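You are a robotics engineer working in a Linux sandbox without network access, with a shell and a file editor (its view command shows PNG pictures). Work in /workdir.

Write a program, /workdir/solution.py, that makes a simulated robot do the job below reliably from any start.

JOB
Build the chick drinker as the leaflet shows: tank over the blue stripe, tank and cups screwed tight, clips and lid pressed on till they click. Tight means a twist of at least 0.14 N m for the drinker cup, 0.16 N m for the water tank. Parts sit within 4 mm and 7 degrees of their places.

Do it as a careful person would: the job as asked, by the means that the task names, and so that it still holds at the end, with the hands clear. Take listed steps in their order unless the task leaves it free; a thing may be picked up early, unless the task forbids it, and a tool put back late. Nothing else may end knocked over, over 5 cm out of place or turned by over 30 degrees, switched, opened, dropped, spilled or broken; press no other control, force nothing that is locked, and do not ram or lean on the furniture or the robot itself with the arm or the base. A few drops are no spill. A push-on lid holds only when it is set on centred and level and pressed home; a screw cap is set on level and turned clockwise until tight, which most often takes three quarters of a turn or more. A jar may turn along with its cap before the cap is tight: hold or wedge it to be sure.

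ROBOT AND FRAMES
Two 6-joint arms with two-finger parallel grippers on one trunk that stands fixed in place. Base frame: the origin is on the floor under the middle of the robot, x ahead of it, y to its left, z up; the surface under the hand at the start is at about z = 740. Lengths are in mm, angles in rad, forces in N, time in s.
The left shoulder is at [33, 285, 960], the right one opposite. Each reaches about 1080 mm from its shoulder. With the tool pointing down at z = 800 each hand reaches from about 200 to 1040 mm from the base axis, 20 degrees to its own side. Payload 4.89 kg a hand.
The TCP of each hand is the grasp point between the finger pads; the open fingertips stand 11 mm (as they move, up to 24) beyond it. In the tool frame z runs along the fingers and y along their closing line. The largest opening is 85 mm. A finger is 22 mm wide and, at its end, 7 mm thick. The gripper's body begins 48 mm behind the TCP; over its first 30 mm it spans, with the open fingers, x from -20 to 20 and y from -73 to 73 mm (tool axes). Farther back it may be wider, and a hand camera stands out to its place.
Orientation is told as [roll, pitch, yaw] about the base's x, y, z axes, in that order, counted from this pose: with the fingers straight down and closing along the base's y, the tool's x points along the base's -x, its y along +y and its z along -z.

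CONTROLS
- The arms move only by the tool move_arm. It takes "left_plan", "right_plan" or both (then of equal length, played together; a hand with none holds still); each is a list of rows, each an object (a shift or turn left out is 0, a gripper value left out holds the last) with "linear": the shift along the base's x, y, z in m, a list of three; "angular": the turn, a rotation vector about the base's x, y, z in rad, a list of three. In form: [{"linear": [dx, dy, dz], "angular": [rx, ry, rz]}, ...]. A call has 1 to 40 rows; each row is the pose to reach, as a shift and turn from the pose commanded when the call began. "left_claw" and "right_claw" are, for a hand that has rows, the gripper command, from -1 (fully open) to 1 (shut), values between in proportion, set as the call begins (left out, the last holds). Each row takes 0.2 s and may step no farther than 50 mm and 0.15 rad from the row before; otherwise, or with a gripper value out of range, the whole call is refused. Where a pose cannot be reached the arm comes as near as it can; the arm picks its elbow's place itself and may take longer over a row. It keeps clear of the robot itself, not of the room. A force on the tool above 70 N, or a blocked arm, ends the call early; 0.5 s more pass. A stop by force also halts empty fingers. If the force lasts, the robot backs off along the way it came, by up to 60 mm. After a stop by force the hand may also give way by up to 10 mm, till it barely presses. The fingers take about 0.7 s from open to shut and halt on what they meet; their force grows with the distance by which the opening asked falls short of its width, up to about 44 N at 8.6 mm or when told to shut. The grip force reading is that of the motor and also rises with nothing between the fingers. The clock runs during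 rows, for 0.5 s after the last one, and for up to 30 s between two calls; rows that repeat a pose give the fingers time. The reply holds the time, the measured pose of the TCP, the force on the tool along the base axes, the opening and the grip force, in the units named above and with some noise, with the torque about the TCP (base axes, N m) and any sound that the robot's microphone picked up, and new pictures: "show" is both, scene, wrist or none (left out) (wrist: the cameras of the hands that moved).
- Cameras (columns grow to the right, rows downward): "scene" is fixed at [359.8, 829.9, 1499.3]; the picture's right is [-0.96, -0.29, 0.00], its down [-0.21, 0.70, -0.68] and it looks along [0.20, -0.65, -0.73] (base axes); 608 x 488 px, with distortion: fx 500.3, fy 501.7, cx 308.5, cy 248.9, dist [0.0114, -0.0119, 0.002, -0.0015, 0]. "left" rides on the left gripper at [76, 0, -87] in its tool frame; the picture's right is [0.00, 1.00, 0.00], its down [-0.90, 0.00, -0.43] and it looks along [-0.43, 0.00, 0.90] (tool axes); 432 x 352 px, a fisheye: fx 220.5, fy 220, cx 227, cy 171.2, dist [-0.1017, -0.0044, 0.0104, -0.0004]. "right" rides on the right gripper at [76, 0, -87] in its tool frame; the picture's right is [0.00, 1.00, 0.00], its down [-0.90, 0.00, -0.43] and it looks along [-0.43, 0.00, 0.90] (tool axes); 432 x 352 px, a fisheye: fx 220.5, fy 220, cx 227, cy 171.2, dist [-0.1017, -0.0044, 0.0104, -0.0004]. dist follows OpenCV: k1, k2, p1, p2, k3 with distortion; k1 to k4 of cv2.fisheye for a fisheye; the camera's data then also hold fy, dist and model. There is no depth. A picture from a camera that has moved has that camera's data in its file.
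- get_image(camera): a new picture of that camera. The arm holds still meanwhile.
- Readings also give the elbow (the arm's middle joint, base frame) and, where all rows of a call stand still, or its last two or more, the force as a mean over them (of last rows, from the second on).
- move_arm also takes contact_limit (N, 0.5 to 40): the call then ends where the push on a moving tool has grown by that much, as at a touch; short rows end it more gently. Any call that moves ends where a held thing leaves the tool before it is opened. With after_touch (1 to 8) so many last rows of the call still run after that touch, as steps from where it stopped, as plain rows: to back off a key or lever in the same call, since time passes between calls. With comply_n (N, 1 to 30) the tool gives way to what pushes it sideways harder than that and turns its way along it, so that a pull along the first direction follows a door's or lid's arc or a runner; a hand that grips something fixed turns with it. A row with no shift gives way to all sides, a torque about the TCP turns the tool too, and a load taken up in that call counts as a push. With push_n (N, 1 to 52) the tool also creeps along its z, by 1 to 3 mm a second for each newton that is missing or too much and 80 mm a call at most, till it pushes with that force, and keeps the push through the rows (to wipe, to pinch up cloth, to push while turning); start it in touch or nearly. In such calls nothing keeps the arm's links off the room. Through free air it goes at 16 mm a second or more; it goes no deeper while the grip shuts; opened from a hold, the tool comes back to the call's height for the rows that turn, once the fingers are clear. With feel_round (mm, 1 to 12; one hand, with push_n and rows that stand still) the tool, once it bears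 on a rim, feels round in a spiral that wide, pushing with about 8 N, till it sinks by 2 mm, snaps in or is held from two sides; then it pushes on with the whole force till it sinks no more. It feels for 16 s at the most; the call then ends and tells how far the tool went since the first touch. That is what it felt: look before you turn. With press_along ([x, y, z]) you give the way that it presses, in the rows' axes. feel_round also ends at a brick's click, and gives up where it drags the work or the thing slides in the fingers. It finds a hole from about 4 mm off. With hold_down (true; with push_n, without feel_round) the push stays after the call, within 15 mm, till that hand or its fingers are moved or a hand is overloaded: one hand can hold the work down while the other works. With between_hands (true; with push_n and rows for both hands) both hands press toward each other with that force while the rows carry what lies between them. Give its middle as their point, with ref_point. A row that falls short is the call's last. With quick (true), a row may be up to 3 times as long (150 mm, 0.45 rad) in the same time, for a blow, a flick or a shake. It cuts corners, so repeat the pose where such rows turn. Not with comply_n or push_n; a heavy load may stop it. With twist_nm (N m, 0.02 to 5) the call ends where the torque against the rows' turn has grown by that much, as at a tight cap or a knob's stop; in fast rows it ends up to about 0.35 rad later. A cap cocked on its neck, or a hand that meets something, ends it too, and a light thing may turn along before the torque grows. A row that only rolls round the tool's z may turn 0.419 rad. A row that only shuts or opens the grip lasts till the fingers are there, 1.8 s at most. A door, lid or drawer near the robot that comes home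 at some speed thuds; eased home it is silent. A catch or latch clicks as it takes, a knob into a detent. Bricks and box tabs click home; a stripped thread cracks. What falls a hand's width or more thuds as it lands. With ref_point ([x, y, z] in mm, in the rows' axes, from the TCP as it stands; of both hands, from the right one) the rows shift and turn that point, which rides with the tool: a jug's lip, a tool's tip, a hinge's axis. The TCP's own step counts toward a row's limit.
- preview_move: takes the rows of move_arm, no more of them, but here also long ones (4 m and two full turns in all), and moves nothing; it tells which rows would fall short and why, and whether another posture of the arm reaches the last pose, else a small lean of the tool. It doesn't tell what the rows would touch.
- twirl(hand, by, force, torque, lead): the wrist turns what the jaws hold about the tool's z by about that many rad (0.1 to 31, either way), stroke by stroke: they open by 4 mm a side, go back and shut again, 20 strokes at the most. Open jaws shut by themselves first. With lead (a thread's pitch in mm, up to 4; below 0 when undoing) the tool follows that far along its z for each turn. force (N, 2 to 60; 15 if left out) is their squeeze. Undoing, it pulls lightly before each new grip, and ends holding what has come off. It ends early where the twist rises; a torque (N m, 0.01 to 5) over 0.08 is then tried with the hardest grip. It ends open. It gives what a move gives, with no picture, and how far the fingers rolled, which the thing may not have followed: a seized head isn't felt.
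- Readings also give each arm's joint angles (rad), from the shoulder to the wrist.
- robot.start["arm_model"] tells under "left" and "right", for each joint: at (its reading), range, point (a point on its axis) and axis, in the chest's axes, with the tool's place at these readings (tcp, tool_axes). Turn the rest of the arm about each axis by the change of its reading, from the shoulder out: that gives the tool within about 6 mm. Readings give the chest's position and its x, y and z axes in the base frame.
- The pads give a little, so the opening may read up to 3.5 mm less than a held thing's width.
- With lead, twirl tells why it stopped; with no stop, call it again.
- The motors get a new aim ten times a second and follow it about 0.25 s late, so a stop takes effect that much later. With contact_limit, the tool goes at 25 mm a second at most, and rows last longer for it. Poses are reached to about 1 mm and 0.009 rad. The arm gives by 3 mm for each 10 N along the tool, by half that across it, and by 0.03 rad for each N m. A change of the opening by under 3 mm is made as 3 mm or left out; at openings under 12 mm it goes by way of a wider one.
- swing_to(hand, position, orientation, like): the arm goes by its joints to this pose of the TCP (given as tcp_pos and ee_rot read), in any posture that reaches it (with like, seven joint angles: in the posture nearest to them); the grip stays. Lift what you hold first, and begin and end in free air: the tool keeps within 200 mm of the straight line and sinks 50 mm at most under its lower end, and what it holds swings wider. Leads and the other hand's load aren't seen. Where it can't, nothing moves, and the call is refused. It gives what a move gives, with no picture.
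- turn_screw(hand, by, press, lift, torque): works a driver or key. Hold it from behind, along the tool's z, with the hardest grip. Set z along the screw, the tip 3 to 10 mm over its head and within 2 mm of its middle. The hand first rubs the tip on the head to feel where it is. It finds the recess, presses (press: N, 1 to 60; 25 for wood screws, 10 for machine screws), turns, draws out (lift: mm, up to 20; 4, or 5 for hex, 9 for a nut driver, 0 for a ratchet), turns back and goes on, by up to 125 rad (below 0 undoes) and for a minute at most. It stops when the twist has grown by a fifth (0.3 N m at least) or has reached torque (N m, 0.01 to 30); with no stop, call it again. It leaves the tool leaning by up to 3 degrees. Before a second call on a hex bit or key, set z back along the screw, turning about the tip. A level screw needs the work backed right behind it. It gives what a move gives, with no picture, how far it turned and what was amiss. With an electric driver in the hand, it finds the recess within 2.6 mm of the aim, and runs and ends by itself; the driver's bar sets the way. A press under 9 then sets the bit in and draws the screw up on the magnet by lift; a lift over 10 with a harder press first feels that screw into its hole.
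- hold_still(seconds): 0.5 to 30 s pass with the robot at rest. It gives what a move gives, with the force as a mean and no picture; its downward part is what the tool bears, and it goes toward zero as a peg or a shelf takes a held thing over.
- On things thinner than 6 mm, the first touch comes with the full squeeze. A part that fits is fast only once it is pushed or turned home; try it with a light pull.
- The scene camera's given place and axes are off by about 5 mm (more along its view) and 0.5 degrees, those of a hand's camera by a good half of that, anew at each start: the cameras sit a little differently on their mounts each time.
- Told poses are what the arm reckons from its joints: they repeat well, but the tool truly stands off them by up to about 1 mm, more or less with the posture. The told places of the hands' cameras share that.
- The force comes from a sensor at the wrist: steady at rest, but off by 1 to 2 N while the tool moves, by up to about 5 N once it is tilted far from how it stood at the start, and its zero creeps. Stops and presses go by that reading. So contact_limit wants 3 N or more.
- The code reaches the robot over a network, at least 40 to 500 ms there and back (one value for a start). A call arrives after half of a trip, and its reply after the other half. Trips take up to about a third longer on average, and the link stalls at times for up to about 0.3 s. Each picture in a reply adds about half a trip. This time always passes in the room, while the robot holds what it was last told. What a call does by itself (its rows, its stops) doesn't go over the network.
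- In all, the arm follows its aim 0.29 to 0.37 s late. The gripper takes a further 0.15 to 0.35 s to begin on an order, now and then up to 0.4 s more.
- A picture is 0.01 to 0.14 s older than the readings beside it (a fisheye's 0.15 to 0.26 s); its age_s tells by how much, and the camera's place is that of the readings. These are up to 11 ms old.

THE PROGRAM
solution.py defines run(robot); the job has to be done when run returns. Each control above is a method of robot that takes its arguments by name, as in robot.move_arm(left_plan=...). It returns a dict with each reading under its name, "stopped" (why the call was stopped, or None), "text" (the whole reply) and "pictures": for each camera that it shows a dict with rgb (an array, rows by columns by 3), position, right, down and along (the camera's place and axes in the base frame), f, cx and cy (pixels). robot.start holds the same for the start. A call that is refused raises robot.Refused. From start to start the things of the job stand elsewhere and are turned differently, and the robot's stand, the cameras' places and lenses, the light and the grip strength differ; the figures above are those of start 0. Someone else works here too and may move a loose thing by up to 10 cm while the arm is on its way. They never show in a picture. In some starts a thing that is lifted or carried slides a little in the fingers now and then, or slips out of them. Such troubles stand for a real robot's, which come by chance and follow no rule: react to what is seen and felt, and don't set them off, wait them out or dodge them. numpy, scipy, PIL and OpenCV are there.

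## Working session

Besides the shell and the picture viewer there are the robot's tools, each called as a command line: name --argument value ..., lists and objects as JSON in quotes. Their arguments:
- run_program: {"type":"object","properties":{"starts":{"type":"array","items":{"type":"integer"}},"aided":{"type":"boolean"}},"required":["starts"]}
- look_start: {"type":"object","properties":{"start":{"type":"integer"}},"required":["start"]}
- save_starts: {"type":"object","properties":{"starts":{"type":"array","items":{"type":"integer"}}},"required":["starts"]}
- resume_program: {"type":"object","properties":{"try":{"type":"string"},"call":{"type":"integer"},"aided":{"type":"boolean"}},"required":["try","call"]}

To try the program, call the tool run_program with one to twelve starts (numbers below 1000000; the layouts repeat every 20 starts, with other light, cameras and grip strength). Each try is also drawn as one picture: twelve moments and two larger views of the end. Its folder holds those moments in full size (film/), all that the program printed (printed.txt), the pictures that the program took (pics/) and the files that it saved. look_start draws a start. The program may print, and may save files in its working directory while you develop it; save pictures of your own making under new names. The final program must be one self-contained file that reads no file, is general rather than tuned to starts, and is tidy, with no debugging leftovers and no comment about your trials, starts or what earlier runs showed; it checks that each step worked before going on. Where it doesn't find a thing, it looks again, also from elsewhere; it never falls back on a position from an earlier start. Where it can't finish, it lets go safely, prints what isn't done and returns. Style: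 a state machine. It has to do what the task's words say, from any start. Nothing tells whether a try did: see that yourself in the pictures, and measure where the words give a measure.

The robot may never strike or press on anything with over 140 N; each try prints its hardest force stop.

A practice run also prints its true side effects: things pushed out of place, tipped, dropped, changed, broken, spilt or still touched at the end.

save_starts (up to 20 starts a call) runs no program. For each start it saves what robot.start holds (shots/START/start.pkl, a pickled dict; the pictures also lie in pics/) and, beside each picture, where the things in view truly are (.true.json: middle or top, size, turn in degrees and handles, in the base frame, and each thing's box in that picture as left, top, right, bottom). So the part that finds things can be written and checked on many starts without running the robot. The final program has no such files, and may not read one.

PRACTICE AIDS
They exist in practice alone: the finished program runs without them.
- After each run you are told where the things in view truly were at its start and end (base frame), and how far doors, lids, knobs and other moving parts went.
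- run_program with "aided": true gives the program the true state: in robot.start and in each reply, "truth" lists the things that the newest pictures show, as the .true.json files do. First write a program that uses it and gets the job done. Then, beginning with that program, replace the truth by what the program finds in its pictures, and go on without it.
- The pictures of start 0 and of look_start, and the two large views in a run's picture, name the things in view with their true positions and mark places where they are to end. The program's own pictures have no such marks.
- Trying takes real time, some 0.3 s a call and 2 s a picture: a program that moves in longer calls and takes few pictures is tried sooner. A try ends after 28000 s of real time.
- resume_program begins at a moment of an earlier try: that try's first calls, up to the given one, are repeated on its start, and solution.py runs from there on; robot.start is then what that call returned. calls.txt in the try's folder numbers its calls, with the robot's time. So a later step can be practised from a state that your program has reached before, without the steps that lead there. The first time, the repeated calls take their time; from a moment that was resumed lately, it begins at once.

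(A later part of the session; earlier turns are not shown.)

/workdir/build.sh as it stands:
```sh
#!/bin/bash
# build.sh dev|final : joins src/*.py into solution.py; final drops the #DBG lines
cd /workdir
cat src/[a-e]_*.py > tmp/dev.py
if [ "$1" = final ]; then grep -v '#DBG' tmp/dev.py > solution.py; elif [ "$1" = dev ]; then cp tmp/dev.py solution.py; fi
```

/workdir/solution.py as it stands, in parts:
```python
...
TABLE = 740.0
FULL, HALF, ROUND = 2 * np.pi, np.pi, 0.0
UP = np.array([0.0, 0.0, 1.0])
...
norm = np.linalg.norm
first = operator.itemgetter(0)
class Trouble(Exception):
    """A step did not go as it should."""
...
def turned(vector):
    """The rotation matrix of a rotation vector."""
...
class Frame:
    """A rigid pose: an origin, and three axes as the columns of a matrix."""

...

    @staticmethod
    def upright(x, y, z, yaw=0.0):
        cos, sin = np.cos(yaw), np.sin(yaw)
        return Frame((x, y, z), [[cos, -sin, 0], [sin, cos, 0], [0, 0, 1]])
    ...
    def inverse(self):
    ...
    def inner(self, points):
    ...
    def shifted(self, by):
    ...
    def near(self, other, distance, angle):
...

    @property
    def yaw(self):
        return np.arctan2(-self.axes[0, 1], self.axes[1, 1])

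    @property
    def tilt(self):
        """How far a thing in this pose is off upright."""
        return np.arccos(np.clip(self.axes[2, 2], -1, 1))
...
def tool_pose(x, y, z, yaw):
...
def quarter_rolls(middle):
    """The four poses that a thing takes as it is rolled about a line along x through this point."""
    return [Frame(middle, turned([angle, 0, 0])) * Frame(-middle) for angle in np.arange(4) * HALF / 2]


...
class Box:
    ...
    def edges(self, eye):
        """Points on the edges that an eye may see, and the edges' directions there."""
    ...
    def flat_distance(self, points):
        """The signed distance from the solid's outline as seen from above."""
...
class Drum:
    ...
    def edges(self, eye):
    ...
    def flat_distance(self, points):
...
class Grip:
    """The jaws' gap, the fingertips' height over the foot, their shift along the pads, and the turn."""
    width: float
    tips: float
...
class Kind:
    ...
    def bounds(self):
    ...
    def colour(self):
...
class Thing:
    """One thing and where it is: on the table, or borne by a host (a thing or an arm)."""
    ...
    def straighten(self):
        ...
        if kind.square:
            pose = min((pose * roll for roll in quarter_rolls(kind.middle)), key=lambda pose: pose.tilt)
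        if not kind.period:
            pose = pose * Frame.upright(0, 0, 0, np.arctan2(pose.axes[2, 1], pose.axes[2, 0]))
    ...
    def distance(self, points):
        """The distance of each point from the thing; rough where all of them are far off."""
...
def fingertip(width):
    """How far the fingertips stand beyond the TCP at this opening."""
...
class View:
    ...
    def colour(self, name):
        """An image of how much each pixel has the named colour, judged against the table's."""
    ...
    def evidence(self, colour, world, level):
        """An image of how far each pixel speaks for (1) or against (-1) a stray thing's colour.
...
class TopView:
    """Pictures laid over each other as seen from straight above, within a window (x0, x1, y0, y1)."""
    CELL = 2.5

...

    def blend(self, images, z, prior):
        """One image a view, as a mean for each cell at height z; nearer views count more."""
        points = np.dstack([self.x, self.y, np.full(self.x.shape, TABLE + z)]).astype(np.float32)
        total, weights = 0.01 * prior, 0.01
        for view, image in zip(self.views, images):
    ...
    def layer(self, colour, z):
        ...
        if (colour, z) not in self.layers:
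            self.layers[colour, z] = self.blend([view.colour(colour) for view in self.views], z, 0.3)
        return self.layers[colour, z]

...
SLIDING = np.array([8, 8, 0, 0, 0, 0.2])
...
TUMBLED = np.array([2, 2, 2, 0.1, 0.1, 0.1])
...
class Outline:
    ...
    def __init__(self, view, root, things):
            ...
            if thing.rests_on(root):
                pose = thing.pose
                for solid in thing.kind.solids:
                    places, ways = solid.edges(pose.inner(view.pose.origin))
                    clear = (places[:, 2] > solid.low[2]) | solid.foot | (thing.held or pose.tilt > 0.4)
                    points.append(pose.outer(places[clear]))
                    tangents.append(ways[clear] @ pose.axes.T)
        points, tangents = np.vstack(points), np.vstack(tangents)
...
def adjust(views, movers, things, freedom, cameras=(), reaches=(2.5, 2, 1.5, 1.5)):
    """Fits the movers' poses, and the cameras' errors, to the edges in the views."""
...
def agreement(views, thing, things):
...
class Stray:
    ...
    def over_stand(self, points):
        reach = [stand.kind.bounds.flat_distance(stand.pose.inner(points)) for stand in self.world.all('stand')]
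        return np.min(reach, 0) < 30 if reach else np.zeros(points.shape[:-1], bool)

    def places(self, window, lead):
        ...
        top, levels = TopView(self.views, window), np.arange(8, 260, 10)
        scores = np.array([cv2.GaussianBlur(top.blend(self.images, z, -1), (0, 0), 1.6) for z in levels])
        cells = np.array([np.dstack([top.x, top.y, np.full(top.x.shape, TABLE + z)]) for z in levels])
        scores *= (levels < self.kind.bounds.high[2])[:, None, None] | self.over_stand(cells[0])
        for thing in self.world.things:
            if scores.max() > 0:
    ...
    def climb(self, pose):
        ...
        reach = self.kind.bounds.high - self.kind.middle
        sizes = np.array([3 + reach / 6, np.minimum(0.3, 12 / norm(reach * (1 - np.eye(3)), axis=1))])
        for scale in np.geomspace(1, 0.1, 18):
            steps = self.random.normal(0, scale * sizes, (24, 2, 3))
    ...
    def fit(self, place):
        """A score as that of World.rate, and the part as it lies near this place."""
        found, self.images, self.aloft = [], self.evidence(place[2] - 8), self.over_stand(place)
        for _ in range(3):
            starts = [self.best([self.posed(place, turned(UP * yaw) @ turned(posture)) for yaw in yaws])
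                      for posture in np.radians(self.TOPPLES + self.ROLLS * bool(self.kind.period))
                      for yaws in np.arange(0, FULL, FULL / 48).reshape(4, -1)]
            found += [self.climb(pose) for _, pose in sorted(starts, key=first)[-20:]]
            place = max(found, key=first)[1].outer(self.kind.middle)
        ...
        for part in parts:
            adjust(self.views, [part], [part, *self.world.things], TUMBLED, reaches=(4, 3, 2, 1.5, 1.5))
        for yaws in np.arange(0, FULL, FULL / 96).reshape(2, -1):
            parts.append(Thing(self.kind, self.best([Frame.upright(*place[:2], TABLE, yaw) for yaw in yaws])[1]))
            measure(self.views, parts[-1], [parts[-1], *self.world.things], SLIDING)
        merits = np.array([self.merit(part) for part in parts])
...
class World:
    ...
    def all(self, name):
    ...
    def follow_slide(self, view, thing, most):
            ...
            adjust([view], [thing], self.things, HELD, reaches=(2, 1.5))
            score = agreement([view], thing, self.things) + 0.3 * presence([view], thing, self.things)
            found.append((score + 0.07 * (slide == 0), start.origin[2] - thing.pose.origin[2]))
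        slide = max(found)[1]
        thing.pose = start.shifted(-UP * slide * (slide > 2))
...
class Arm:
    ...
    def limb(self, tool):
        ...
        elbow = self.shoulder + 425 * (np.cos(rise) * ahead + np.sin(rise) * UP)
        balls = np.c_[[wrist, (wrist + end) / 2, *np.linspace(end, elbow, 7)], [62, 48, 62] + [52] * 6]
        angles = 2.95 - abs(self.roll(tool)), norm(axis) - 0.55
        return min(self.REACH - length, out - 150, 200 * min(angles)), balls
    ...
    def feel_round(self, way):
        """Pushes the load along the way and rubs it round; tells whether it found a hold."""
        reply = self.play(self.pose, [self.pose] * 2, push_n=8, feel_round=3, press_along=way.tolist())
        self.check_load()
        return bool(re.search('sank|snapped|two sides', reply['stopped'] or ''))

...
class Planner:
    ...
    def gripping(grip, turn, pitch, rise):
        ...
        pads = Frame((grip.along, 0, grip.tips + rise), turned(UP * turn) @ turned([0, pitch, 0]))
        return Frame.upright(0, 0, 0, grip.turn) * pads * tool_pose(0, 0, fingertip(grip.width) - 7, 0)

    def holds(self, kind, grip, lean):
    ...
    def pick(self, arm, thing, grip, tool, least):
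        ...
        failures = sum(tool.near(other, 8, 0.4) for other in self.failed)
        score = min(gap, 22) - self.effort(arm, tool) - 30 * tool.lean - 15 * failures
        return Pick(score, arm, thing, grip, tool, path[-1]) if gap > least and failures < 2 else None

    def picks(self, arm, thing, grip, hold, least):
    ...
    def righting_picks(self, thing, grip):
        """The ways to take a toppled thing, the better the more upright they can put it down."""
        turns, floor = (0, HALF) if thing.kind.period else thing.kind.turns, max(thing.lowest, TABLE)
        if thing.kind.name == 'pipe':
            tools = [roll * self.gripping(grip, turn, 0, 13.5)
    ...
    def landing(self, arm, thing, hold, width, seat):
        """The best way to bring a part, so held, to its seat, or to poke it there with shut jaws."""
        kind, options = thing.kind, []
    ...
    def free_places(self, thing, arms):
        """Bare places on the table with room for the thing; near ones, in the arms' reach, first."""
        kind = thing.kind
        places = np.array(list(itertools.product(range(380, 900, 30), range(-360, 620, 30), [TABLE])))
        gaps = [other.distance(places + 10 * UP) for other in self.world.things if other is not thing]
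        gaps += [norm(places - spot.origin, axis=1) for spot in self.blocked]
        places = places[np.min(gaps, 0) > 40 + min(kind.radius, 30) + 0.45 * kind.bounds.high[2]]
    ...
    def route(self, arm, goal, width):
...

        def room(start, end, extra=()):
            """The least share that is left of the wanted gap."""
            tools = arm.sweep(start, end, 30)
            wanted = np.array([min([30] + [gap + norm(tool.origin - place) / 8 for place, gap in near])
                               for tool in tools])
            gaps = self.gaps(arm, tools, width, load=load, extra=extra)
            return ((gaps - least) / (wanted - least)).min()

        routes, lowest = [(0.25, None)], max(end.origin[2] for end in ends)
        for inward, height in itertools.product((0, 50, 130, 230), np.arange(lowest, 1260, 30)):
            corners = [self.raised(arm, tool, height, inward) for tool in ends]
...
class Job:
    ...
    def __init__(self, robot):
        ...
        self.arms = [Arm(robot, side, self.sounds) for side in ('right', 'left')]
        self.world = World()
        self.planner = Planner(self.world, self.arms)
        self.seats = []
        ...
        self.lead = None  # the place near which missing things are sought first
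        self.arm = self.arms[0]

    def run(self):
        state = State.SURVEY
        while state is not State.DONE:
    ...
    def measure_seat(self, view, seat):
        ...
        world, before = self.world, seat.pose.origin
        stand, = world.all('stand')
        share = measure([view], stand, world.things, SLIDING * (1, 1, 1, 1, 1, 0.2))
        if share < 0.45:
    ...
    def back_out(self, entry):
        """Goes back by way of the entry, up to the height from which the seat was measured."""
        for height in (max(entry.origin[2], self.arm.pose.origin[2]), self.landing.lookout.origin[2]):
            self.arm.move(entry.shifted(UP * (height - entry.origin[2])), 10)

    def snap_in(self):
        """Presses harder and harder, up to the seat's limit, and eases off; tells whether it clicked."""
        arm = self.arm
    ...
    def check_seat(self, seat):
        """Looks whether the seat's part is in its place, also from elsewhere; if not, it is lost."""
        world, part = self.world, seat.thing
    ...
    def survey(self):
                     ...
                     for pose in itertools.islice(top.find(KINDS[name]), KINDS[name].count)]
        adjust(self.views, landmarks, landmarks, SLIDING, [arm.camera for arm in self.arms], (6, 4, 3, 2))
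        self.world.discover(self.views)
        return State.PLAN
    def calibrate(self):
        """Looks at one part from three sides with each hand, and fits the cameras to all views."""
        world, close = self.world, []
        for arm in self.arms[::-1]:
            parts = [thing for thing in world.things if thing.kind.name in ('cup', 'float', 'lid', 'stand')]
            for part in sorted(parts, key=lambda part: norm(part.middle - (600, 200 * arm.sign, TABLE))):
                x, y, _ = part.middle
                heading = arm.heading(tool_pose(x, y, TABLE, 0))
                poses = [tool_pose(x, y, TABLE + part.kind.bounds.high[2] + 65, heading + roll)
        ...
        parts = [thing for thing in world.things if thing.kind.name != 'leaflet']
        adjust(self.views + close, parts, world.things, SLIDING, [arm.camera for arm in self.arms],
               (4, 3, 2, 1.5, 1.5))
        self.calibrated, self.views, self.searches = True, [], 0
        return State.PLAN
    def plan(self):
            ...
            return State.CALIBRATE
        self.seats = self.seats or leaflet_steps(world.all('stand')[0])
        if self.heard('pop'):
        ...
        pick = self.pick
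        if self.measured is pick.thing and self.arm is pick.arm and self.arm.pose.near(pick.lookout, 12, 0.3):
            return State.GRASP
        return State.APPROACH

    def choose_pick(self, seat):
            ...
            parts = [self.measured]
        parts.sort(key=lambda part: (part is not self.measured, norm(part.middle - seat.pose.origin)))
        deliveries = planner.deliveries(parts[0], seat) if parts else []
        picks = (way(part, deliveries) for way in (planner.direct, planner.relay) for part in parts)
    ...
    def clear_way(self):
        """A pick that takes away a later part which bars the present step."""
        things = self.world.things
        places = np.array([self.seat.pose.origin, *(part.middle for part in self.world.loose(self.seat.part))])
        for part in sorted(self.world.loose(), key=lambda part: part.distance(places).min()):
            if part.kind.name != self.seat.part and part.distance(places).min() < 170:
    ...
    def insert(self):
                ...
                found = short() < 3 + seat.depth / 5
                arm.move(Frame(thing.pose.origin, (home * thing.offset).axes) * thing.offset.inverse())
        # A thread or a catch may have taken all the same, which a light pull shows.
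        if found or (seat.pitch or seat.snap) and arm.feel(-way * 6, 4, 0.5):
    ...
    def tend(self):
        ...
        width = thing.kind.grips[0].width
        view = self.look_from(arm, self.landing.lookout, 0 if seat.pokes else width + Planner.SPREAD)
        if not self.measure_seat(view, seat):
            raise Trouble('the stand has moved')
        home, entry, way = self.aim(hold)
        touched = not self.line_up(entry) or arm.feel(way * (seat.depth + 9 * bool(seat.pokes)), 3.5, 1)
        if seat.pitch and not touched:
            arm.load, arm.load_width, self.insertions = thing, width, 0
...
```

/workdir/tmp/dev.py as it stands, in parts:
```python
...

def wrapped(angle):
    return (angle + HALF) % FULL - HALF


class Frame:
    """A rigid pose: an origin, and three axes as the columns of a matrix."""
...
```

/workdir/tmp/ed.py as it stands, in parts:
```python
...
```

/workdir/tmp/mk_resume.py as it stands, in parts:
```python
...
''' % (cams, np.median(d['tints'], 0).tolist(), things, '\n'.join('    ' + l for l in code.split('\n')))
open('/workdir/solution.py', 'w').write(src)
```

```bash
cd /workdir; cat > tmp/e41.py <<'EOF'
from ed import *
sub(A, '''    return [Frame(middle, turned([angle, 0, 0])) * Frame(-middle) for angle in np.arange(4) * HALF / 2]
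''', '''    return [Frame(middle, turned([count * HALF / 2, 0, 0])) * Frame(-middle) for count in range(4)]
''')
sub(A, '''    """The jaws' gap, the fingertips' height over the foot, their shift along the pads, and the turn."""
''', '''    """The jaws' gap, their tips' height over the foot, their shift along the pads, their turn."""
''')
sub(A, '''            pose = min((pose * roll for roll in quarter_rolls(kind.middle)), key=lambda pose: pose.tilt)
''', '''            rolled = [pose * roll for roll in quarter_rolls(kind.middle)]
            pose = min(rolled, key=lambda option: option.tilt)
''')
sub(B, '''    """Pictures laid over each other as seen from straight above, within a window (x0, x1, y0, y1)."""
''', '''    """Pictures laid over each other as seen from above, within a window (x0, x1, y0, y1)."""
''')
sub(B, '''            self.layers[colour, z] = self.blend([view.colour(colour) for view in self.views], z, 0.3)
''', '''            images = [view.colour(colour) for view in self.views]
            self.layers[colour, z] = self.blend(images, z, 0.3)
''')
sub(B, '''                pose = thing.pose
                for solid in thing.kind.solids:
                    places, ways = solid.edges(pose.inner(view.pose.origin))
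                    clear = (places[:, 2] > solid.low[2]) | solid.foot | (thing.held or pose.tilt > 0.4)
''', '''                pose = thing.pose
                foot_shows = thing.held or pose.tilt > 0.4
                for solid in thing.kind.solids:
                    places, ways = solid.edges(pose.inner(view.pose.origin))
                    clear = (places[:, 2] > solid.low[2]) | solid.foot | foot_shows
''')
sub(B, '''        reach = [stand.kind.bounds.flat_distance(stand.pose.inner(points)) for stand in self.world.all('stand')]
        return np.min(reach, 0) < 30 if reach else np.zeros(points.shape[:-1], bool)
''', '''        stand = self.world.stand
        return stand.kind.bounds.flat_distance(stand.pose.inner(points)) < 30
''')
sub(B, '''        scores = np.array([cv2.GaussianBlur(top.blend(self.images, z, -1), (0, 0), 1.6) for z in levels])
        cells = np.array([np.dstack([top.x, top.y, np.full(top.x.shape, TABLE + z)]) for z in levels])
''', '''        scores = np.array([cv2.GaussianBlur(top.blend(self.images, z, -1), (0, 0), 1.6)
                           for z in levels])
        cells = np.array([top.cells(z) for z in levels])
''')
sub(B, '''    def blend(self, images, z, prior):
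        """One image a view, as a mean for each cell at height z; nearer views count more."""
        points = np.dstack([self.x, self.y, np.full(self.x.shape, TABLE + z)]).astype(np.float32)
''', '''    def cells(self, z):
        return np.dstack([self.x, self.y, np.full(self.x.shape, TABLE + z)])

    def blend(self, images, z, prior):
        """One image a view, as a mean for each cell at height z; nearer views count more."""
        points = self.cells(z).astype(np.float32)
''')
sub(B, '''        sizes = np.array([3 + reach / 6, np.minimum(0.3, 12 / norm(reach * (1 - np.eye(3)), axis=1))])
''', '''        levers = norm(reach * (1 - np.eye(3)), axis=1)
        sizes = np.array([3 + reach / 6, np.minimum(0.3, 12 / levers)])
''')
sub(B, '''            starts = [self.best([self.posed(place, turned(UP * yaw) @ turned(posture)) for yaw in yaws])
                      for posture in np.radians(self.TOPPLES + self.ROLLS * bool(self.kind.period))
                      for yaws in np.arange(0, FULL, FULL / 48).reshape(4, -1)]
''', '''            starts = [self.best([self.posed(place, turned(UP * yaw) @ posture) for yaw in yaws])
                      for posture in postures
                      for yaws in np.arange(0, FULL, FULL / 48).reshape(4, -1)]
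''')
sub(B, '''        found, self.images, self.aloft = [], self.evidence(place[2] - 8), self.over_stand(place)
''', '''        found, self.images, self.aloft = [], self.evidence(place[2] - 8), self.over_stand(place)
        postures = turned(np.radians(self.TOPPLES + self.ROLLS * bool(self.kind.period)))
''')
sub(B, '''            adjust(self.views, [part], [part, *self.world.things], TUMBLED, reaches=(4, 3, 2, 1.5, 1.5))
''', '''            things = [part, *self.world.things]
            adjust(self.views, [part], things, TUMBLED, reaches=(4, 3, 2, 1.5, 1.5))
''')
sub(B, '''            parts.append(Thing(self.kind, self.best([Frame.upright(*place[:2], TABLE, yaw) for yaw in yaws])[1]))
''', '''            _, standing = self.best([Frame.upright(*place[:2], TABLE, yaw) for yaw in yaws])
            parts.append(Thing(self.kind, standing))
''')
sub(B, '''            score = agreement([view], thing, self.things) + 0.3 * presence([view], thing, self.things)
            found.append((score + 0.07 * (slide == 0), start.origin[2] - thing.pose.origin[2]))
''', '''            score = (agreement([view], thing, self.things) + 0.07 * (slide == 0)
                     + 0.3 * presence([view], thing, self.things))
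            found.append((score, start.origin[2] - thing.pose.origin[2]))
''')
sub(B, '''    @property
    def window(self):
''', '''    @property
    def stand(self):
        return self.all('stand')[0]

    @property
    def window(self):
''')
sub(C, '''        balls = np.c_[[wrist, (wrist + end) / 2, *np.linspace(end, elbow, 7)], [62, 48, 62] + [52] * 6]
''', '''        middles = [wrist, (wrist + end) / 2, *np.linspace(end, elbow, 7)]
        balls = np.c_[middles, [62, 48, 62] + [52] * 6]
''')
sub(C, '''        reply = self.play(self.pose, [self.pose] * 2, push_n=8, feel_round=3, press_along=way.tolist())
''', '''        reply = self.play(self.pose, [self.pose] * 2, push_n=8, feel_round=3,
                          press_along=way.tolist())
''')
sub(C, '''        return Frame.upright(0, 0, 0, grip.turn) * pads * tool_pose(0, 0, fingertip(grip.width) - 7, 0)
''', '''        tool = tool_pose(0, 0, fingertip(grip.width) - 7, 0)
        return Frame.upright(0, 0, 0, grip.turn) * pads * tool
''')
sub(C, '''        score = min(gap, 22) - self.effort(arm, tool) - 30 * tool.lean - 15 * failures
        return Pick(score, arm, thing, grip, tool, path[-1]) if gap > least and failures < 2 else None
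''', '''        if gap <= least or failures >= 2:
            return None
        score = min(gap, 22) - self.effort(arm, tool) - 30 * tool.lean - 15 * failures
        return Pick(score, arm, thing, grip, tool, path[-1])
''')
sub(C, '''        turns, floor = (0, HALF) if thing.kind.period else thing.kind.turns, max(thing.lowest, TABLE)
''', '''        turns = (0, HALF) if thing.kind.period else thing.kind.turns
        floor = max(thing.lowest, TABLE)
''')
sub(C, '''"""The best way to bring a part, so held, to its seat, or to poke it there with shut jaws."""''',
       '''"""The best way to bring a part, so held, to its seat, or to poke it with shut jaws."""''')
sub(C, '''"""Bare places on the table with room for the thing; near ones, in the arms' reach, first."""''',
       '''"""Bare places on the table with room for the thing; near ones in easy reach first."""''')
sub(C, '''        kind = thing.kind
        places = np.array(list(itertools.product(range(380, 900, 30), range(-360, 620, 30), [TABLE])))
        gaps = [other.distance(places + 10 * UP) for other in self.world.things if other is not thing]
''', '''        kind, others = thing.kind, [other for other in self.world.things if other is not thing]
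        places = np.array([(x, y, TABLE) for x in range(380, 900, 30) for y in range(-360, 620, 30)])
        gaps = [other.distance(places + 10 * UP) for other in others]
'''.replace("places = np.array([(x, y, TABLE) for x in range(380, 900, 30) for y in range(-360, 620, 30)])",
            "places = np.array([(x, y, TABLE) for x in range(380, 900, 30)\n                           for y in range(-360, 620, 30)])"))
sub(C, '''        def room(start, end, extra=()):
            """The least share that is left of the wanted gap."""
            tools = arm.sweep(start, end, 30)
            wanted = np.array([min([30] + [gap + norm(tool.origin - place) / 8 for place, gap in near])
                               for tool in tools])
            gaps = self.gaps(arm, tools, width, load=load, extra=extra)
            return ((gaps - least) / (wanted - least)).min()
''', '''        def wanted(tool):
            return min([30] + [gap + norm(tool.origin - place) / 8 for place, gap in near])

        def room(start, end, extra=()):
            """The least share that is left of the wanted gap."""
            tools = arm.sweep(start, end, 30)
            gaps = self.gaps(arm, tools, width, load=load, extra=extra)
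            return min((gap - least) / (wanted(tool) - least) for gap, tool in zip(gaps, tools))
''')
between(C, '''        routes, lowest = [(0.25, None)], max(end.origin[2] for end in ends)
''', '''
    @staticmethod
    def raised(''', '''        most, best, lowest = 0.25, None, max(end.origin[2] for end in ends)
        for inward, height in itertools.product((0, 50, 130, 230), np.arange(lowest, 1260, 30)):
            corners = [self.raised(arm, tool, height, inward) for tool in ends]
            share = min(room(ends[0], corners[0]), room(corners[1], ends[1]))
            if share > most and (share := min(share, room(*corners, tanks))) > most:
                most, best = share, corners
                if share >= 1:
                    break
        log('  route %.2f' % most, inward, best) if inward else 0  #DBG
        if not best:
            raise Trouble(f'the {arm.side} arm has no clear way')
        detour = [corner for corner, end in zip(best, ends) if norm(corner.origin - end.origin) > 3]
        return [*detour, goal]
''')
sub(D, '''        for height in (max(entry.origin[2], self.arm.pose.origin[2]), self.landing.lookout.origin[2]):
            self.arm.move(entry.shifted(UP * (height - entry.origin[2])), 10)
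''', '''        arm = self.arm
        for height in (max(entry.origin[2], arm.pose.origin[2]), self.landing.lookout.origin[2]):
            arm.move(entry.shifted(UP * (height - entry.origin[2])), 10)
''')
sub(D, '''"""Presses harder and harder, up to the seat's limit, and eases off; tells whether it clicked."""''',
       '''"""Presses ever harder, up to the seat's limit, and eases off; tells if it clicked."""''')
sub(D, '''"""Looks whether the seat's part is in its place, also from elsewhere; if not, it is lost."""''',
       '''"""Looks if the seat's part is in its place, also from elsewhere; if not, it is lost."""''')
sub(D, '''        adjust(self.views, landmarks, landmarks, SLIDING, [arm.camera for arm in self.arms], (6, 4, 3, 2))
''', '''        adjust(self.views, landmarks, landmarks, SLIDING, self.cameras, (6, 4, 3, 2))
''')
sub(D, '''        adjust(self.views + close, parts, world.things, SLIDING, [arm.camera for arm in self.arms],
               (4, 3, 2, 1.5, 1.5))
''', '''        adjust(self.views + close, parts, world.things, SLIDING, self.cameras, (4, 3, 2, 1.5, 1.5))
''')
sub(D, '''        self.world = World()
''', '''        self.cameras = [arm.camera for arm in self.arms]
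        self.world = World()
''')
sub(D, '''        world, close = self.world, []
        for arm in self.arms[::-1]:
            parts = [thing for thing in world.things if thing.kind.name in ('cup', 'float', 'lid', 'stand')]
            for part in sorted(parts, key=lambda part: norm(part.middle - (600, 200 * arm.sign, TABLE))):
''', '''        world, close = self.world, []
        parts = [thing for name in ('stand', 'cup', 'float', 'lid') for thing in world.all(name)]
        for arm in self.arms[::-1]:
            ahead_of_arm = 600, 200 * arm.sign, TABLE
            for part in sorted(parts, key=lambda part: norm(part.middle - ahead_of_arm)):
''')
sub(D, '''        if self.measured is pick.thing and self.arm is pick.arm and self.arm.pose.near(pick.lookout, 12, 0.3):
            return State.GRASP
        return State.APPROACH
''', '''        there = self.arm is pick.arm and self.arm.pose.near(pick.lookout, 12, 0.3)
        return State.GRASP if there and self.measured is pick.thing else State.APPROACH
''')
sub(D, '''        parts.sort(key=lambda part: (part is not self.measured, norm(part.middle - seat.pose.origin)))
''', '''        place = seat.pose.origin
        parts.sort(key=lambda part: (part is not self.measured, norm(part.middle - place)))
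''')
sub(D, '''        things = self.world.things
        places = np.array([self.seat.pose.origin, *(part.middle for part in self.world.loose(self.seat.part))])
''', '''        things, wanted = self.world.things, self.world.loose(self.seat.part)
        places = np.array([self.seat.pose.origin, *(part.middle for part in wanted)])
''')
sub(D, '''                arm.move(Frame(thing.pose.origin, (home * thing.offset).axes) * thing.offset.inverse())
''', '''                straight = Frame(thing.pose.origin, (home * thing.offset).axes)
                arm.move(straight * thing.offset.inverse())
''')
sub(D, '''        view = self.look_from(arm, self.landing.lookout, 0 if seat.pokes else width + Planner.SPREAD)
''', '''        opening, beyond = (0, 9) if seat.pokes else (width + Planner.SPREAD, 0)
        view = self.look_from(arm, self.landing.lookout, opening)
''')
sub(D, '''        touched = not self.line_up(entry) or arm.feel(way * (seat.depth + 9 * bool(seat.pokes)), 3.5, 1)
''', '''        touched = not self.line_up(entry) or arm.feel(way * (seat.depth + beyond), 3.5, 1)
''')
sub(D, '''        stand, = world.all('stand')
''', '''        stand = world.stand
''')
sub(D, "leaflet_steps(world.all('stand')[0])", "leaflet_steps(world.stand)")
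EOF
cd tmp && python e41.py && cd .. && ./build.sh final && awk 'length > 100 {print FNR": "length": "$0}' solution.py; python - <<'EOF'
import ast,re,collections
src=open('/workdir/solution.py').read()
t=ast.parse(src)
names=collections.Counter(re.findall(r'\w+',src))
for n in ast.walk(t):
    if isinstance(n,(ast.FunctionDef,ast.ClassDef)) and names[n.name]<2 and not n.name.startswith('__'): print('unused def',n.name)
    if isinstance(n,ast.Name) and isinstance(n.ctx,ast.Store) and names[n.id]<2: print('unused name',n.id)
    if isinstance(n,ast.Attribute) and isinstance(n.ctx,ast.Store) and names[n.attr]<2: print('unused attr',n.attr)
# unused locals
for f in ast.walk(t):
    if isinstance(f,ast.FunctionDef):
        st={n.id for n in ast.walk(f) if isinstance(n,ast.Name) and isinstance(n.ctx,ast.Store)}|{a.arg for a in f.args.args}
        ld={n.id for n in ast.walk(f) if isinstance(n,ast.Name) and isinstance(n.ctx,ast.Load)}
        if st-ld-{'_','self'}: print(f.name, st-ld-{'_','self'})
print(len(src.split('\n')), repr(src[-80:]))
EOF
```

```text
unused def wrapped
unused def survey
unused def calibrate
unused def approach
unused def set_down
unused def align
unused def insert
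unused def press
unused def screw
unused def release
unused def tend
unused def recover
unused def finish
edges {'eye'}
overlaps {'result'}
2165 "s built.')\n        return State.DONE\n\n\ndef run(robot):\n    Job(robot).run()\n\n\n\n\n"
```

```bash
cd /workdir; cat > tmp/e42.py <<'EOF'
from ed import *
sub(A, '''def wrapped(angle):
    return (angle + HALF) % FULL - HALF


''', '')
EOF
cd tmp && python e42.py && cd ..; cat > build.sh <<'EOF'
#!/bin/bash
# build.sh dev|final : joins src/*.py into solution.py; final drops the #DBG lines
cd /workdir
cat src/[a-e]_*.py > tmp/dev.py
if [ "$1" = final ]; then printf '%s\n' "$(grep -v '#DBG' tmp/dev.py)" > solution.py; elif [ "$1" = dev ]; then cp tmp/dev.py solution.py; fi
EOF
./build.sh final; tail -c 100 solution.py | cat -A | tail -4; grep -n -E "log\(|pickle|snapshot|builtins|truth" solution.py; ./build.sh dev; python -c "import sys; sys.path.insert(0,'tmp'); import os; os.chdir('tmp'); import dev; print('ok')"; ls tmp/t_*.py; sed -n 1,30p tmp/t_stray.py
```

```text
$
$
def run(robot):$
    Job(robot).run()$
483:        red, green, blue = cv2.split(np.log(cv2.GaussianBlur(self.image, (0, 0), 0.5) + 4))
ok
tmp/t_col.py
tmp/t_crop.py
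tmp/t_crop2.py
tmp/t_det.py
tmp/t_det2.py
tmp/t_fl.py
tmp/t_grip.py
tmp/t_held.py
tmp/t_held2.py
tmp/t_held3.py
tmp/t_held4.py
tmp/t_held5.py
tmp/t_hue.py
tmp/t_lay.py
tmp/t_mem.py
tmp/t_p2.py
tmp/t_plan.py
tmp/t_poke.py
tmp/t_poke2.py
tmp/t_r2.py
tmp/t_right.py
tmp/t_route.py
tmp/t_sits.py
tmp/t_stray.py
tmp/t_table.py
from drops import *
from packs import load_pack
import dev, time
dev.log = lambda *a: 0
def mkworld(things, d=None):
    world = World(); world.things = [t for t in things if t.pose.origin[2] < 900 or t.kind.name in ('strainer', 'lid')]
    if d and 'table' in d: w = d['table']; world.table = Box(w[:2], w[2:], (739, 740))
    else:
        x, y, _ = world.all('stand')[0].pose.origin
        world.table = Box((x - 455, x + 415), (y - 630, y + 630), (739, 740))
    X, Y = np.meshgrid(np.arange(200, 1300, 5.), np.arange(-620, 900, 5.)); world.bare = X, Y, np.ones(X.shape)
    return world
def mkplanner(world):
    class R: start = pickle.load(open('/workdir/shots/0/start.pkl', 'rb'))
    return Planner(world, [Arm(R, s, []) for s in ('right', 'left')])
def wide_test(name, views, world, kind, g, lead):
    c = np.array(g['centre'])
    pl = Stray(kind, views, world).places(window_round(lead, 400) if len(views) < 5 else world.window, lead)
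    rank = [i for i, q in enumerate(pl) if norm((q - c)[:2]) < 35]
    print(name, kind.name, 'wide', len(pl), rank, (pl[rank[0]] - c).round() if rank else c)
rows = []
def close_test(name, views, world, kind, g, lead):
    t0 = time.time(); scores = []
    dev.log = lambda *a: scores.append(a[0].split()[-1]) if 'identified' in a[0] else 0
    part = world.identify(views, kind, lead)
    if g is None: print(name, kind.name, 'NEGATIVE', scores, part); return
    c = np.array(g['centre'])
    if not part: print(name, kind.name, 'NOT FOUND', scores, g['tilt']); return
    print(name, kind.name, 'fit', scores, (part.middle - c).round(1), 'tilt %d/%d' % (np.degrees(part.pose.tilt), g['tilt']), '%.1fs' % (time.time() - t0), end=' ')
    if not part.stands:
```

run_program --starts '[60,61,62,63,64,65,66,67]' --aided true

```text
start 60: the program ran to its end; ended at 1556 s after 562 calls; force stops 0; side effects: none; picture: runs/033_start60/film.png
truly, at the start (base frame, mm): square pipe middle [605.0, 118.0, 755.0], turned -102.0 degrees; end plug middle [493.0, 536.0, 752.0], turned -156.0 degrees; end plug middle [850.0, 400.0, 752.0], turned -40.0 degrees; cup float middle [489.0, -236.0, 761.0], turned -19.0 degrees; cup float middle [456.0, -177.0, 761.0], turned 147.0 degrees; cup float middle [512.0, 47.0, 761.0], turned 167.0 degrees; tank strainer middle [774.0, -37.0, 760.0], turned -86.0 degrees; saddle clip middle [566.0, 539.0, 749.0], turned -77.0 degrees; saddle clip middle [506.0, 417.0, 749.0], turned 71.0 degrees; drinker cup middle [895.0, 20.0, 759.0], turned -5.0 degrees; drinker cup middle [896.0, -166.0, 759.0], turned 116.0 degrees; drinker cup middle [710.0, -173.0, 759.0], turned 72.0 degrees; water tank middle [773.0,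 -310.0, 810.0], turned 59.0 degrees; tank lid middle [741.0, 440.0, 754.0], turned 132.0 degrees; drinker stand middle [735.0, 180.0, 779.0], turned -90.0 degrees
truly, at the end (base frame, mm): square pipe middle [735.0, 179.0, 811.0], turned -90.0 degrees; end plug middle [734.0, 342.0, 807.0], turned 90.0 degrees; end plug middle [736.0, 17.0, 807.0], turned -90.0 degrees; cup float middle [735.0, 219.0, 855.0], turned 26.0 degrees; cup float middle [736.0, 139.0, 855.0], turned 155.0 degrees; cup float middle [736.0, 60.0, 855.0], turned 152.0 degrees; tank strainer middle [734.0, 301.0, 954.0], turned -26.0 degrees; saddle clip middle [735.0, 100.0, 814.0], turned -90.0 degrees; saddle clip middle [735.0, 260.0, 814.0], turned 90.0 degrees; drinker cup middle [735.0, 219.0, 837.0], turned -55.0 degrees; drinker cup middle [735.0, 139.0, 837.0], turned 148.0 degrees; drinker cup middle [735.0, 59.0, 837.0], turned 78.0 degrees; water tank middle [735.0, 301.0, 888.0], turned 142.0 degrees; tank lid middle [734.0, 301.0, 981.0], turned 84.0 degrees
grasp: the cup has left the fingers
The drinker is built.

start 61: the program ran to its end; ended at 1360 s after 506 calls; force stops 0; side effects: none; picture: runs/033_start61/film.png
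truly, at the start (base frame, mm): square pipe middle [649.0, 100.0, 755.0], turned -89.0 degrees; end plug middle [535.0, 203.0, 752.0], turned 71.0 degrees; end plug middle [779.0, 428.0, 752.0], turned -23.0 degrees; cup float middle [494.0, -205.0, 761.0], turned 80.0 degrees; cup float middle [846.0, -56.0, 761.0], turned 37.0 degrees; cup float middle [588.0, -56.0, 761.0], turned 94.0 degrees; tank strainer middle [760.0, -127.0, 760.0], turned 107.0 degrees; saddle clip middle [834.0, 375.0, 749.0], turned -12.0 degrees; saddle clip middle [695.0, 508.0, 749.0], turned -103.0 degrees; drinker cup middle [520.0, 89.0, 759.0], turned -37.0 degrees; drinker cup middle [752.0, -276.0, 759.0], turned 145.0 degrees; drinker cup middle [840.0, -208.0, 759.0], turned 88.0 degrees; water tank middle [761.0, -26.0, 810.0], turned 46.0 degrees; tank lid middle [596.0, 374.0, 754.0], turned -142.0 degrees; drinker stand middle [735.0, 180.0, 779.0], turned -90.0 degrees
truly, at the end (base frame, mm): square pipe middle [735.0, 179.0, 811.0], turned -90.0 degrees; end plug middle [735.0, 17.0, 807.0], turned -90.0 degrees; end plug middle [735.0, 342.0, 807.0], turned 90.0 degrees; cup float middle [734.0, 219.0, 855.0], turned 111.0 degrees; cup float middle [735.0, 60.0, 855.0], turned 54.0 degrees; cup float middle [734.0, 139.0, 855.0], turned 124.0 degrees; tank strainer middle [735.0, 301.0, 954.0], turned 137.0 degrees; saddle clip middle [735.0, 260.0, 814.0], turned -90.0 degrees; saddle clip middle [735.0, 100.0, 814.0], turned -90.0 degrees; drinker cup middle [734.0, 59.0, 837.0], turned -21.0 degrees; drinker cup middle [735.0, 219.0, 837.0], turned 151.0 degrees; drinker cup middle [735.0, 139.0, 837.0], turned 149.0 degrees; water tank middle [735.0, 301.0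, 888.0], turned 93.0 degrees; tank lid middle [735.0, 301.0, 981.0], turned -142.0 degrees
The drinker is built.

start 62: the program ran to its end; ended at 1505 s after 561 calls; force stops 0; side effects: none; picture: runs/033_start62/film.png
truly, at the start (base frame, mm): square pipe middle [375.0, 31.0, 755.0], turned -122.0 degrees; end plug middle [652.0, 430.0, 752.0], turned 21.0 degrees; end plug middle [504.0, 489.0, 752.0], turned -143.0 degrees; cup float middle [813.0, 34.0, 761.0], turned 8.0 degrees; cup float middle [567.0, -7.0, 761.0], turned 86.0 degrees; cup float middle [887.0, -235.0, 761.0], turned -104.0 degrees; tank strainer middle [702.0, -338.0, 760.0], turned -5.0 degrees; saddle clip middle [830.0, 317.0, 749.0], turned 110.0 degrees; saddle clip middle [785.0, 183.0, 749.0], turned -119.0 degrees; drinker cup middle [560.0, 198.0, 759.0], turned -24.0 degrees; drinker cup middle [787.0, -88.0, 759.0], turned -24.0 degrees; drinker cup middle [684.0, -74.0, 759.0], turned 166.0 degrees; water tank middle [550.0, 77.0, 810.0], turned -90.0 degrees; tank lid middle [594.0, 538.0, 754.0], turned -165.0 degrees; drinker stand middle [685.0, 130.0, 779.0], turned -90.0 degrees; leaflet middle [988.0, 16.0, 873.0], turned -93.0 degrees
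truly, at the end (base frame, mm): square pipe middle [685.0, 129.0, 811.0], turned -90.0 degrees; end plug middle [685.0, -33.0, 807.0], turned -90.0 degrees; end plug middle [685.0, 292.0, 807.0], turned 90.0 degrees; cup float middle [685.0, 90.0, 855.0], turned 23.0 degrees; cup float middle [685.0, 10.0, 855.0], turned 87.0 degrees; cup float middle [685.0, 169.0, 855.0], turned -59.0 degrees; tank strainer middle [685.0, 251.0, 954.0], turned 81.0 degrees; saddle clip middle [685.0, 50.0, 814.0], turned 90.0 degrees; saddle clip middle [685.0, 210.0, 814.0], turned -90.0 degrees; drinker cup middle [685.0, 89.0, 837.0], turned -23.0 degrees; drinker cup middle [685.0, 169.0, 837.0], turned 22.0 degrees; drinker cup middle [685.0, 9.0, 837.0], turned 180.0 degrees; water tank middle [685.0, 251.0, 888.0], turned -57.0 degrees; tank lid middle [685.0, 251.0, 981.0], turned 164.0 degrees
align: the pipe has left the fingers
The drinker is built.

start 63: the program ran to its end; ended at 1695 s after 651 calls; force stops 0; side effects: none; picture: runs/033_start63/film.png
truly, at the start (base frame, mm): square pipe middle [628.0, 328.0, 755.0], turned -97.0 degrees; end plug middle [491.0, 459.0, 752.0], turned 96.0 degrees; end plug middle [635.0, 540.0, 752.0], turned -120.0 degrees; cup float middle [703.0, -102.0, 761.0], turned 175.0 degrees; cup float middle [885.0, 19.0, 761.0], turned 137.0 degrees; cup float middle [901.0, -180.0, 761.0], turned 172.0 degrees; tank strainer middle [582.0, 75.0, 760.0], turned -58.0 degrees; saddle clip middle [542.0, 296.0, 749.0], turned 94.0 degrees; saddle clip middle [698.0, 643.0, 749.0], turned -9.0 degrees; drinker cup middle [677.0, -34.0, 759.0], turned -141.0 degrees; drinker cup middle [771.0, -155.0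, 759.0], turned -141.0 degrees; drinker cup middle [739.0, -277.0, 759.0], turned -178.0 degrees; water tank middle [787.0, -72.0, 810.0], turned 103.0 degrees; tank lid middle [754.0, 492.0, 754.0], turned 170.0 degrees; drinker stand middle [735.0, 230.0, 779.0], turned -90.0 degrees
truly, at the end (base frame, mm): square pipe middle [735.0, 229.0, 811.0], turned -90.0 degrees; end plug middle [735.0, 392.0, 807.0], turned 90.0 degrees; cup float middle [735.0, 189.0, 855.0], turned 168.0 degrees; cup float middle [735.0, 110.0, 855.0], turned 137.0 degrees; cup float middle [734.0, 269.0, 855.0], turned -135.0 degrees; tank strainer middle [735.0, 351.0, 954.0], turned -5.0 degrees; saddle clip middle [735.0, 310.0, 814.0], turned 90.0 degrees; saddle clip middle [735.0, 150.0, 814.0], turned -91.0 degrees; drinker cup middle [735.0, 109.0, 837.0], turned -117.0 degrees; drinker cup middle [735.0, 189.0, 837.0], turned -140.0 degrees; drinker cup middle [735.0, 269.0, 837.0], turned 180.0 degrees; water tank middle [735.0, 351.0, 888.0], turned 134.0 degrees
set_down: the cup has left the fingers
align: the strainer has left the fingers
The drinker is built.

start 64: the program ran to its end; ended at 1520 s after 607 calls; force stops 0; side effects: none; picture: runs/033_start64/film.png
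truly, at the start (base frame, mm): square pipe middle [557.0, 224.0, 755.0], turned -174.0 degrees; end plug middle [898.0, 472.0, 752.0], turned -60.0 degrees; end plug middle [603.0, 505.0, 752.0], turned 122.0 degrees; cup float middle [614.0, 14.0, 761.0], turned -129.0 degrees; cup float middle [719.0, 93.0, 761.0], turned 68.0 degrees; cup float middle [866.0, -23.0, 761.0], turned -78.0 degrees; tank strainer middle [942.0, 153.0, 760.0], turned 10.0 degrees; saddle clip middle [747.0, 142.0, 749.0], turned 102.0 degrees; saddle clip middle [977.0, 352.0, 749.0], turned -95.0 degrees; drinker cup middle [722.0, 5.0, 759.0], turned 101.0 degrees; drinker cup middle [746.0, -269.0, 759.0], turned -154.0 degrees; drinker cup middle [953.0, -287.0, 759.0], turned 52.0 degrees; water tank middle [905.0, -153.0, 810.0], turned 52.0 degrees; tank lid middle [705.0, 387.0, 754.0], turned -28.0 degrees; drinker stand middle [835.0, 230.0, 779.0], turned -90.0 degrees
truly, at the end (base frame, mm): square pipe middle [835.0, 229.0, 811.0], turned -90.0 degrees; end plug middle [836.0, 67.0, 807.0], turned -90.0 degrees; end plug middle [834.0, 392.0, 807.0], turned 90.0 degrees; cup float middle [835.0, 269.0, 855.0], turned -69.0 degrees; cup float middle [836.0, 109.0, 855.0], turned 90.0 degrees; cup float middle [836.0, 189.0, 855.0], turned -48.0 degrees; tank strainer middle [834.0, 351.0, 954.0], turned 34.0 degrees; saddle clip middle [835.0, 150.0, 814.0], turned 90.0 degrees; saddle clip middle [835.0, 310.0, 814.0], turned -90.0 degrees; drinker cup middle [835.0, 109.0, 837.0], turned 116.0 degrees; drinker cup middle [835.0, 189.0, 837.0], turned -149.0 degrees; drinker cup middle [835.0, 269.0, 837.0], turned 90.0 degrees; water tank middle [834.0, 351.0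, 888.0], turned 85.0 degrees; tank lid middle [834.0, 351.0, 981.0], turned -13.0 degrees
grasp: the jaws did not shut on the cup
The drinker is built.

start 65: the program ran to its end; ended at 3088 s after 1255 calls; force stops 0; side effects: none; picture: runs/033_start65/film.png
truly, at the start (base frame, mm): square pipe middle [445.0, 59.0, 755.0], turned 107.0 degrees; end plug middle [469.0, 385.0, 752.0], turned -147.0 degrees; end plug middle [537.0, 297.0, 752.0], turned 81.0 degrees; cup float middle [585.0, -109.0, 761.0], turned -55.0 degrees; cup float middle [670.0, 24.0, 761.0], turned -73.0 degrees; cup float middle [666.0, -213.0, 761.0], turned 36.0 degrees; tank strainer middle [812.0, -95.0, 760.0], turned 24.0 degrees; saddle clip middle [580.0, 470.0, 749.0], turned -24.0 degrees; saddle clip middle [591.0, 385.0, 749.0], turned -44.0 degrees; drinker cup middle [979.0, -105.0, 759.0], turned -15.0 degrees; drinker cup middle [490.0, -239.0, 759.0], turned 133.0 degrees; drinker cup middle [590.0, 192.0, 759.0], turned 86.0 degrees; water tank middle [703.0, -53.0, 810.0], turned 158.0 degrees; tank lid middle [715.0, 523.0, 754.0], turned 159.0 degrees; drinker stand middle [685.0, 230.0, 779.0], turned -90.0 degrees
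truly, at the end (base frame, mm): square pipe middle [684.0, 231.0, 811.0], turned -90.0 degrees; end plug middle [464.0, 377.0, 758.0], turned 127.0 degrees; end plug middle [685.0, 68.0, 807.0], turned -90.0 degrees; cup float middle [585.0, -109.0, 761.0], turned -55.0 degrees; cup float middle [670.0, 24.0, 761.0], turned -73.0 degrees; tank strainer middle [812.0, -95.0, 760.0], turned 24.0 degrees; saddle clip middle [684.0, 150.0, 814.0], turned -90.0 degrees; saddle clip middle [684.0, 310.0, 814.0], turned -90.0 degrees; drinker cup middle [979.0, -105.0, 759.0], turned -15.0 degrees; drinker cup middle [490.0, -239.0, 759.0], turned 133.0 degrees; drinker cup middle [590.0, 192.0, 759.0], turned 86.0 degrees; water tank middle [703.0, -53.0, 810.0], turned 158.0 degrees; tank lid middle [715.0, 523.0, 754.0], turned 159.0 degrees; drinker stand middle [684.0, 230.0, 779.0], turned -90.0 degrees
align: the plug has left the fingers
inspect: the left arm has no clear way
inspect: the left arm has no clear way
inspect: the left arm has no clear way
inspect: the left arm has no clear way
inspect: the left arm has no clear way
inspect: the left arm has no clear way
inspect: the left arm has no clear way
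inspect: the left arm has no clear way
plan: found no way to take a plug to its place
Not done: plug, cup, cup, cup, float, float, float, tank, strainer, lid.

start 66: the program ran to its end; ended at 322 s after 162 calls; force stops 0; side effects: none; picture: runs/033_start66/film.png
truly, at the start (base frame, mm): square pipe middle [442.0, 389.0, 755.0], turned -90.0 degrees; end plug middle [688.0, 470.0, 752.0], turned 150.0 degrees; end plug middle [516.0, 458.0, 752.0], turned 19.0 degrees; cup float middle [725.0, -193.0, 761.0], turned -55.0 degrees; cup float middle [533.0, -85.0, 761.0], turned -122.0 degrees; cup float middle [536.0, 160.0, 761.0], turned -179.0 degrees; tank strainer middle [710.0, 34.0, 760.0], turned 37.0 degrees; saddle clip middle [770.0, 296.0, 749.0], turned 26.0 degrees; saddle clip middle [568.0, 546.0, 749.0], turned 127.0 degrees; drinker cup middle [718.0, -77.0, 759.0], turned 161.0 degrees; drinker cup middle [612.0, -223.0, 759.0], turned -3.0 degrees; drinker cup middle [797.0, 216.0, 759.0], turned 28.0 degrees; water tank middle [606.0, 79.0, 810.0], turned -16.0 degrees; tank lid middle [844.0, 439.0, 754.0], turned -131.0 degrees; drinker stand middle [685.0, 280.0, 779.0], turned -90.0 degrees
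truly, at the end (base frame, mm): square pipe middle [685.0, 281.0, 811.0], turned -90.0 degrees; end plug middle [688.0, 470.0, 752.0], turned 150.0 degrees; end plug middle [516.0, 458.0, 752.0], turned 19.0 degrees; cup float middle [725.0, -193.0, 761.0], turned -55.0 degrees; cup float middle [533.0, -85.0, 761.0], turned -122.0 degrees; cup float middle [536.0, 160.0, 761.0], turned -179.0 degrees; tank strainer middle [710.0, 34.0, 760.0], turned 37.0 degrees; saddle clip middle [755.0, 314.0, 749.0], turned 38.0 degrees; saddle clip middle [685.0, 360.0, 814.0], turned 90.0 degrees; drinker cup middle [718.0, -77.0, 759.0], turned 161.0 degrees; drinker cup middle [612.0, -223.0, 759.0], turned -3.0 degrees; drinker cup middle [797.0, 216.0, 759.0], turned 28.0 degrees; water tank middle [606.0, 79.0, 810.0], turned -16.0 degrees; tank lid middle [844.0, 439.0, 754.0], turned -131.0 degrees; drinker stand middle [685.0, 280.0, 779.0], turned -90.0 degrees
align: the clip has left the fingers
grasp: the jaws did not shut on the clip
plan: found no way to take a clip to its place
Not done: clip, plug, plug, cup, cup, cup, float, float, float, tank, strainer, lid.

start 67: the program ran to its end; ended at 1694 s after 621 calls; force stops 0; side effects: none; picture: runs/033_start67/film.png
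truly, at the start (base frame, mm): square pipe middle [704.0, 64.0, 755.0], turned -86.0 degrees; end plug middle [966.0, 192.0, 752.0], turned 137.0 degrees; end plug middle [690.0, 382.0, 752.0], turned 119.0 degrees; cup float middle [589.0, 69.0, 761.0], turned -67.0 degrees; cup float middle [855.0, -400.0, 761.0], turned -169.0 degrees; cup float middle [627.0, -396.0, 761.0], turned 76.0 degrees; tank strainer middle [790.0, -195.0, 760.0], turned 157.0 degrees; saddle clip middle [961.0, 62.0, 749.0], turned -28.0 degrees; saddle clip middle [781.0, 364.0, 749.0], turned 161.0 degrees; drinker cup middle [876.0, -267.0, 759.0], turned 146.0 degrees; drinker cup middle [891.0, -161.0, 759.0], turned -116.0 degrees; drinker cup middle [639.0, -216.0, 759.0], turned 108.0 degrees; water tank middle [1027.0, -276.0, 810.0], turned -143.0 degrees; tank lid middle [868.0, 349.0, 754.0], turned 116.0 degrees; drinker stand middle [835.0, 80.0, 779.0], turned -90.0 degrees
truly, at the end (base frame, mm): square pipe middle [833.0, 80.0, 811.0], turned -90.0 degrees; end plug middle [833.0, 242.0, 807.0], turned 90.0 degrees; cup float middle [835.0, -40.0, 855.0], turned -52.0 degrees; cup float middle [834.0, 40.0, 855.0], turned -172.0 degrees; cup float middle [833.0, 120.0, 855.0], turned 137.0 degrees; tank strainer middle [834.0, 202.0, 954.0], turned -177.0 degrees; saddle clip middle [834.0, 1.0, 814.0], turned -89.0 degrees; saddle clip middle [834.0, 160.0, 814.0], turned 90.0 degrees; drinker cup middle [834.0, 40.0, 837.0], turned -122.0 degrees; drinker cup middle [834.0, -40.0, 837.0], turned -115.0 degrees; drinker cup middle [833.0, 120.0, 837.0], turned 139.0 degrees; water tank middle [833.0, 202.0, 888.0], turned -78.0 degrees; tank lid middle [834.0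, 202.0, 981.0], turned 131.0 degrees
grasp: the jaws did not shut on the clip
release: the right arm fell short
The drinker is built.
```

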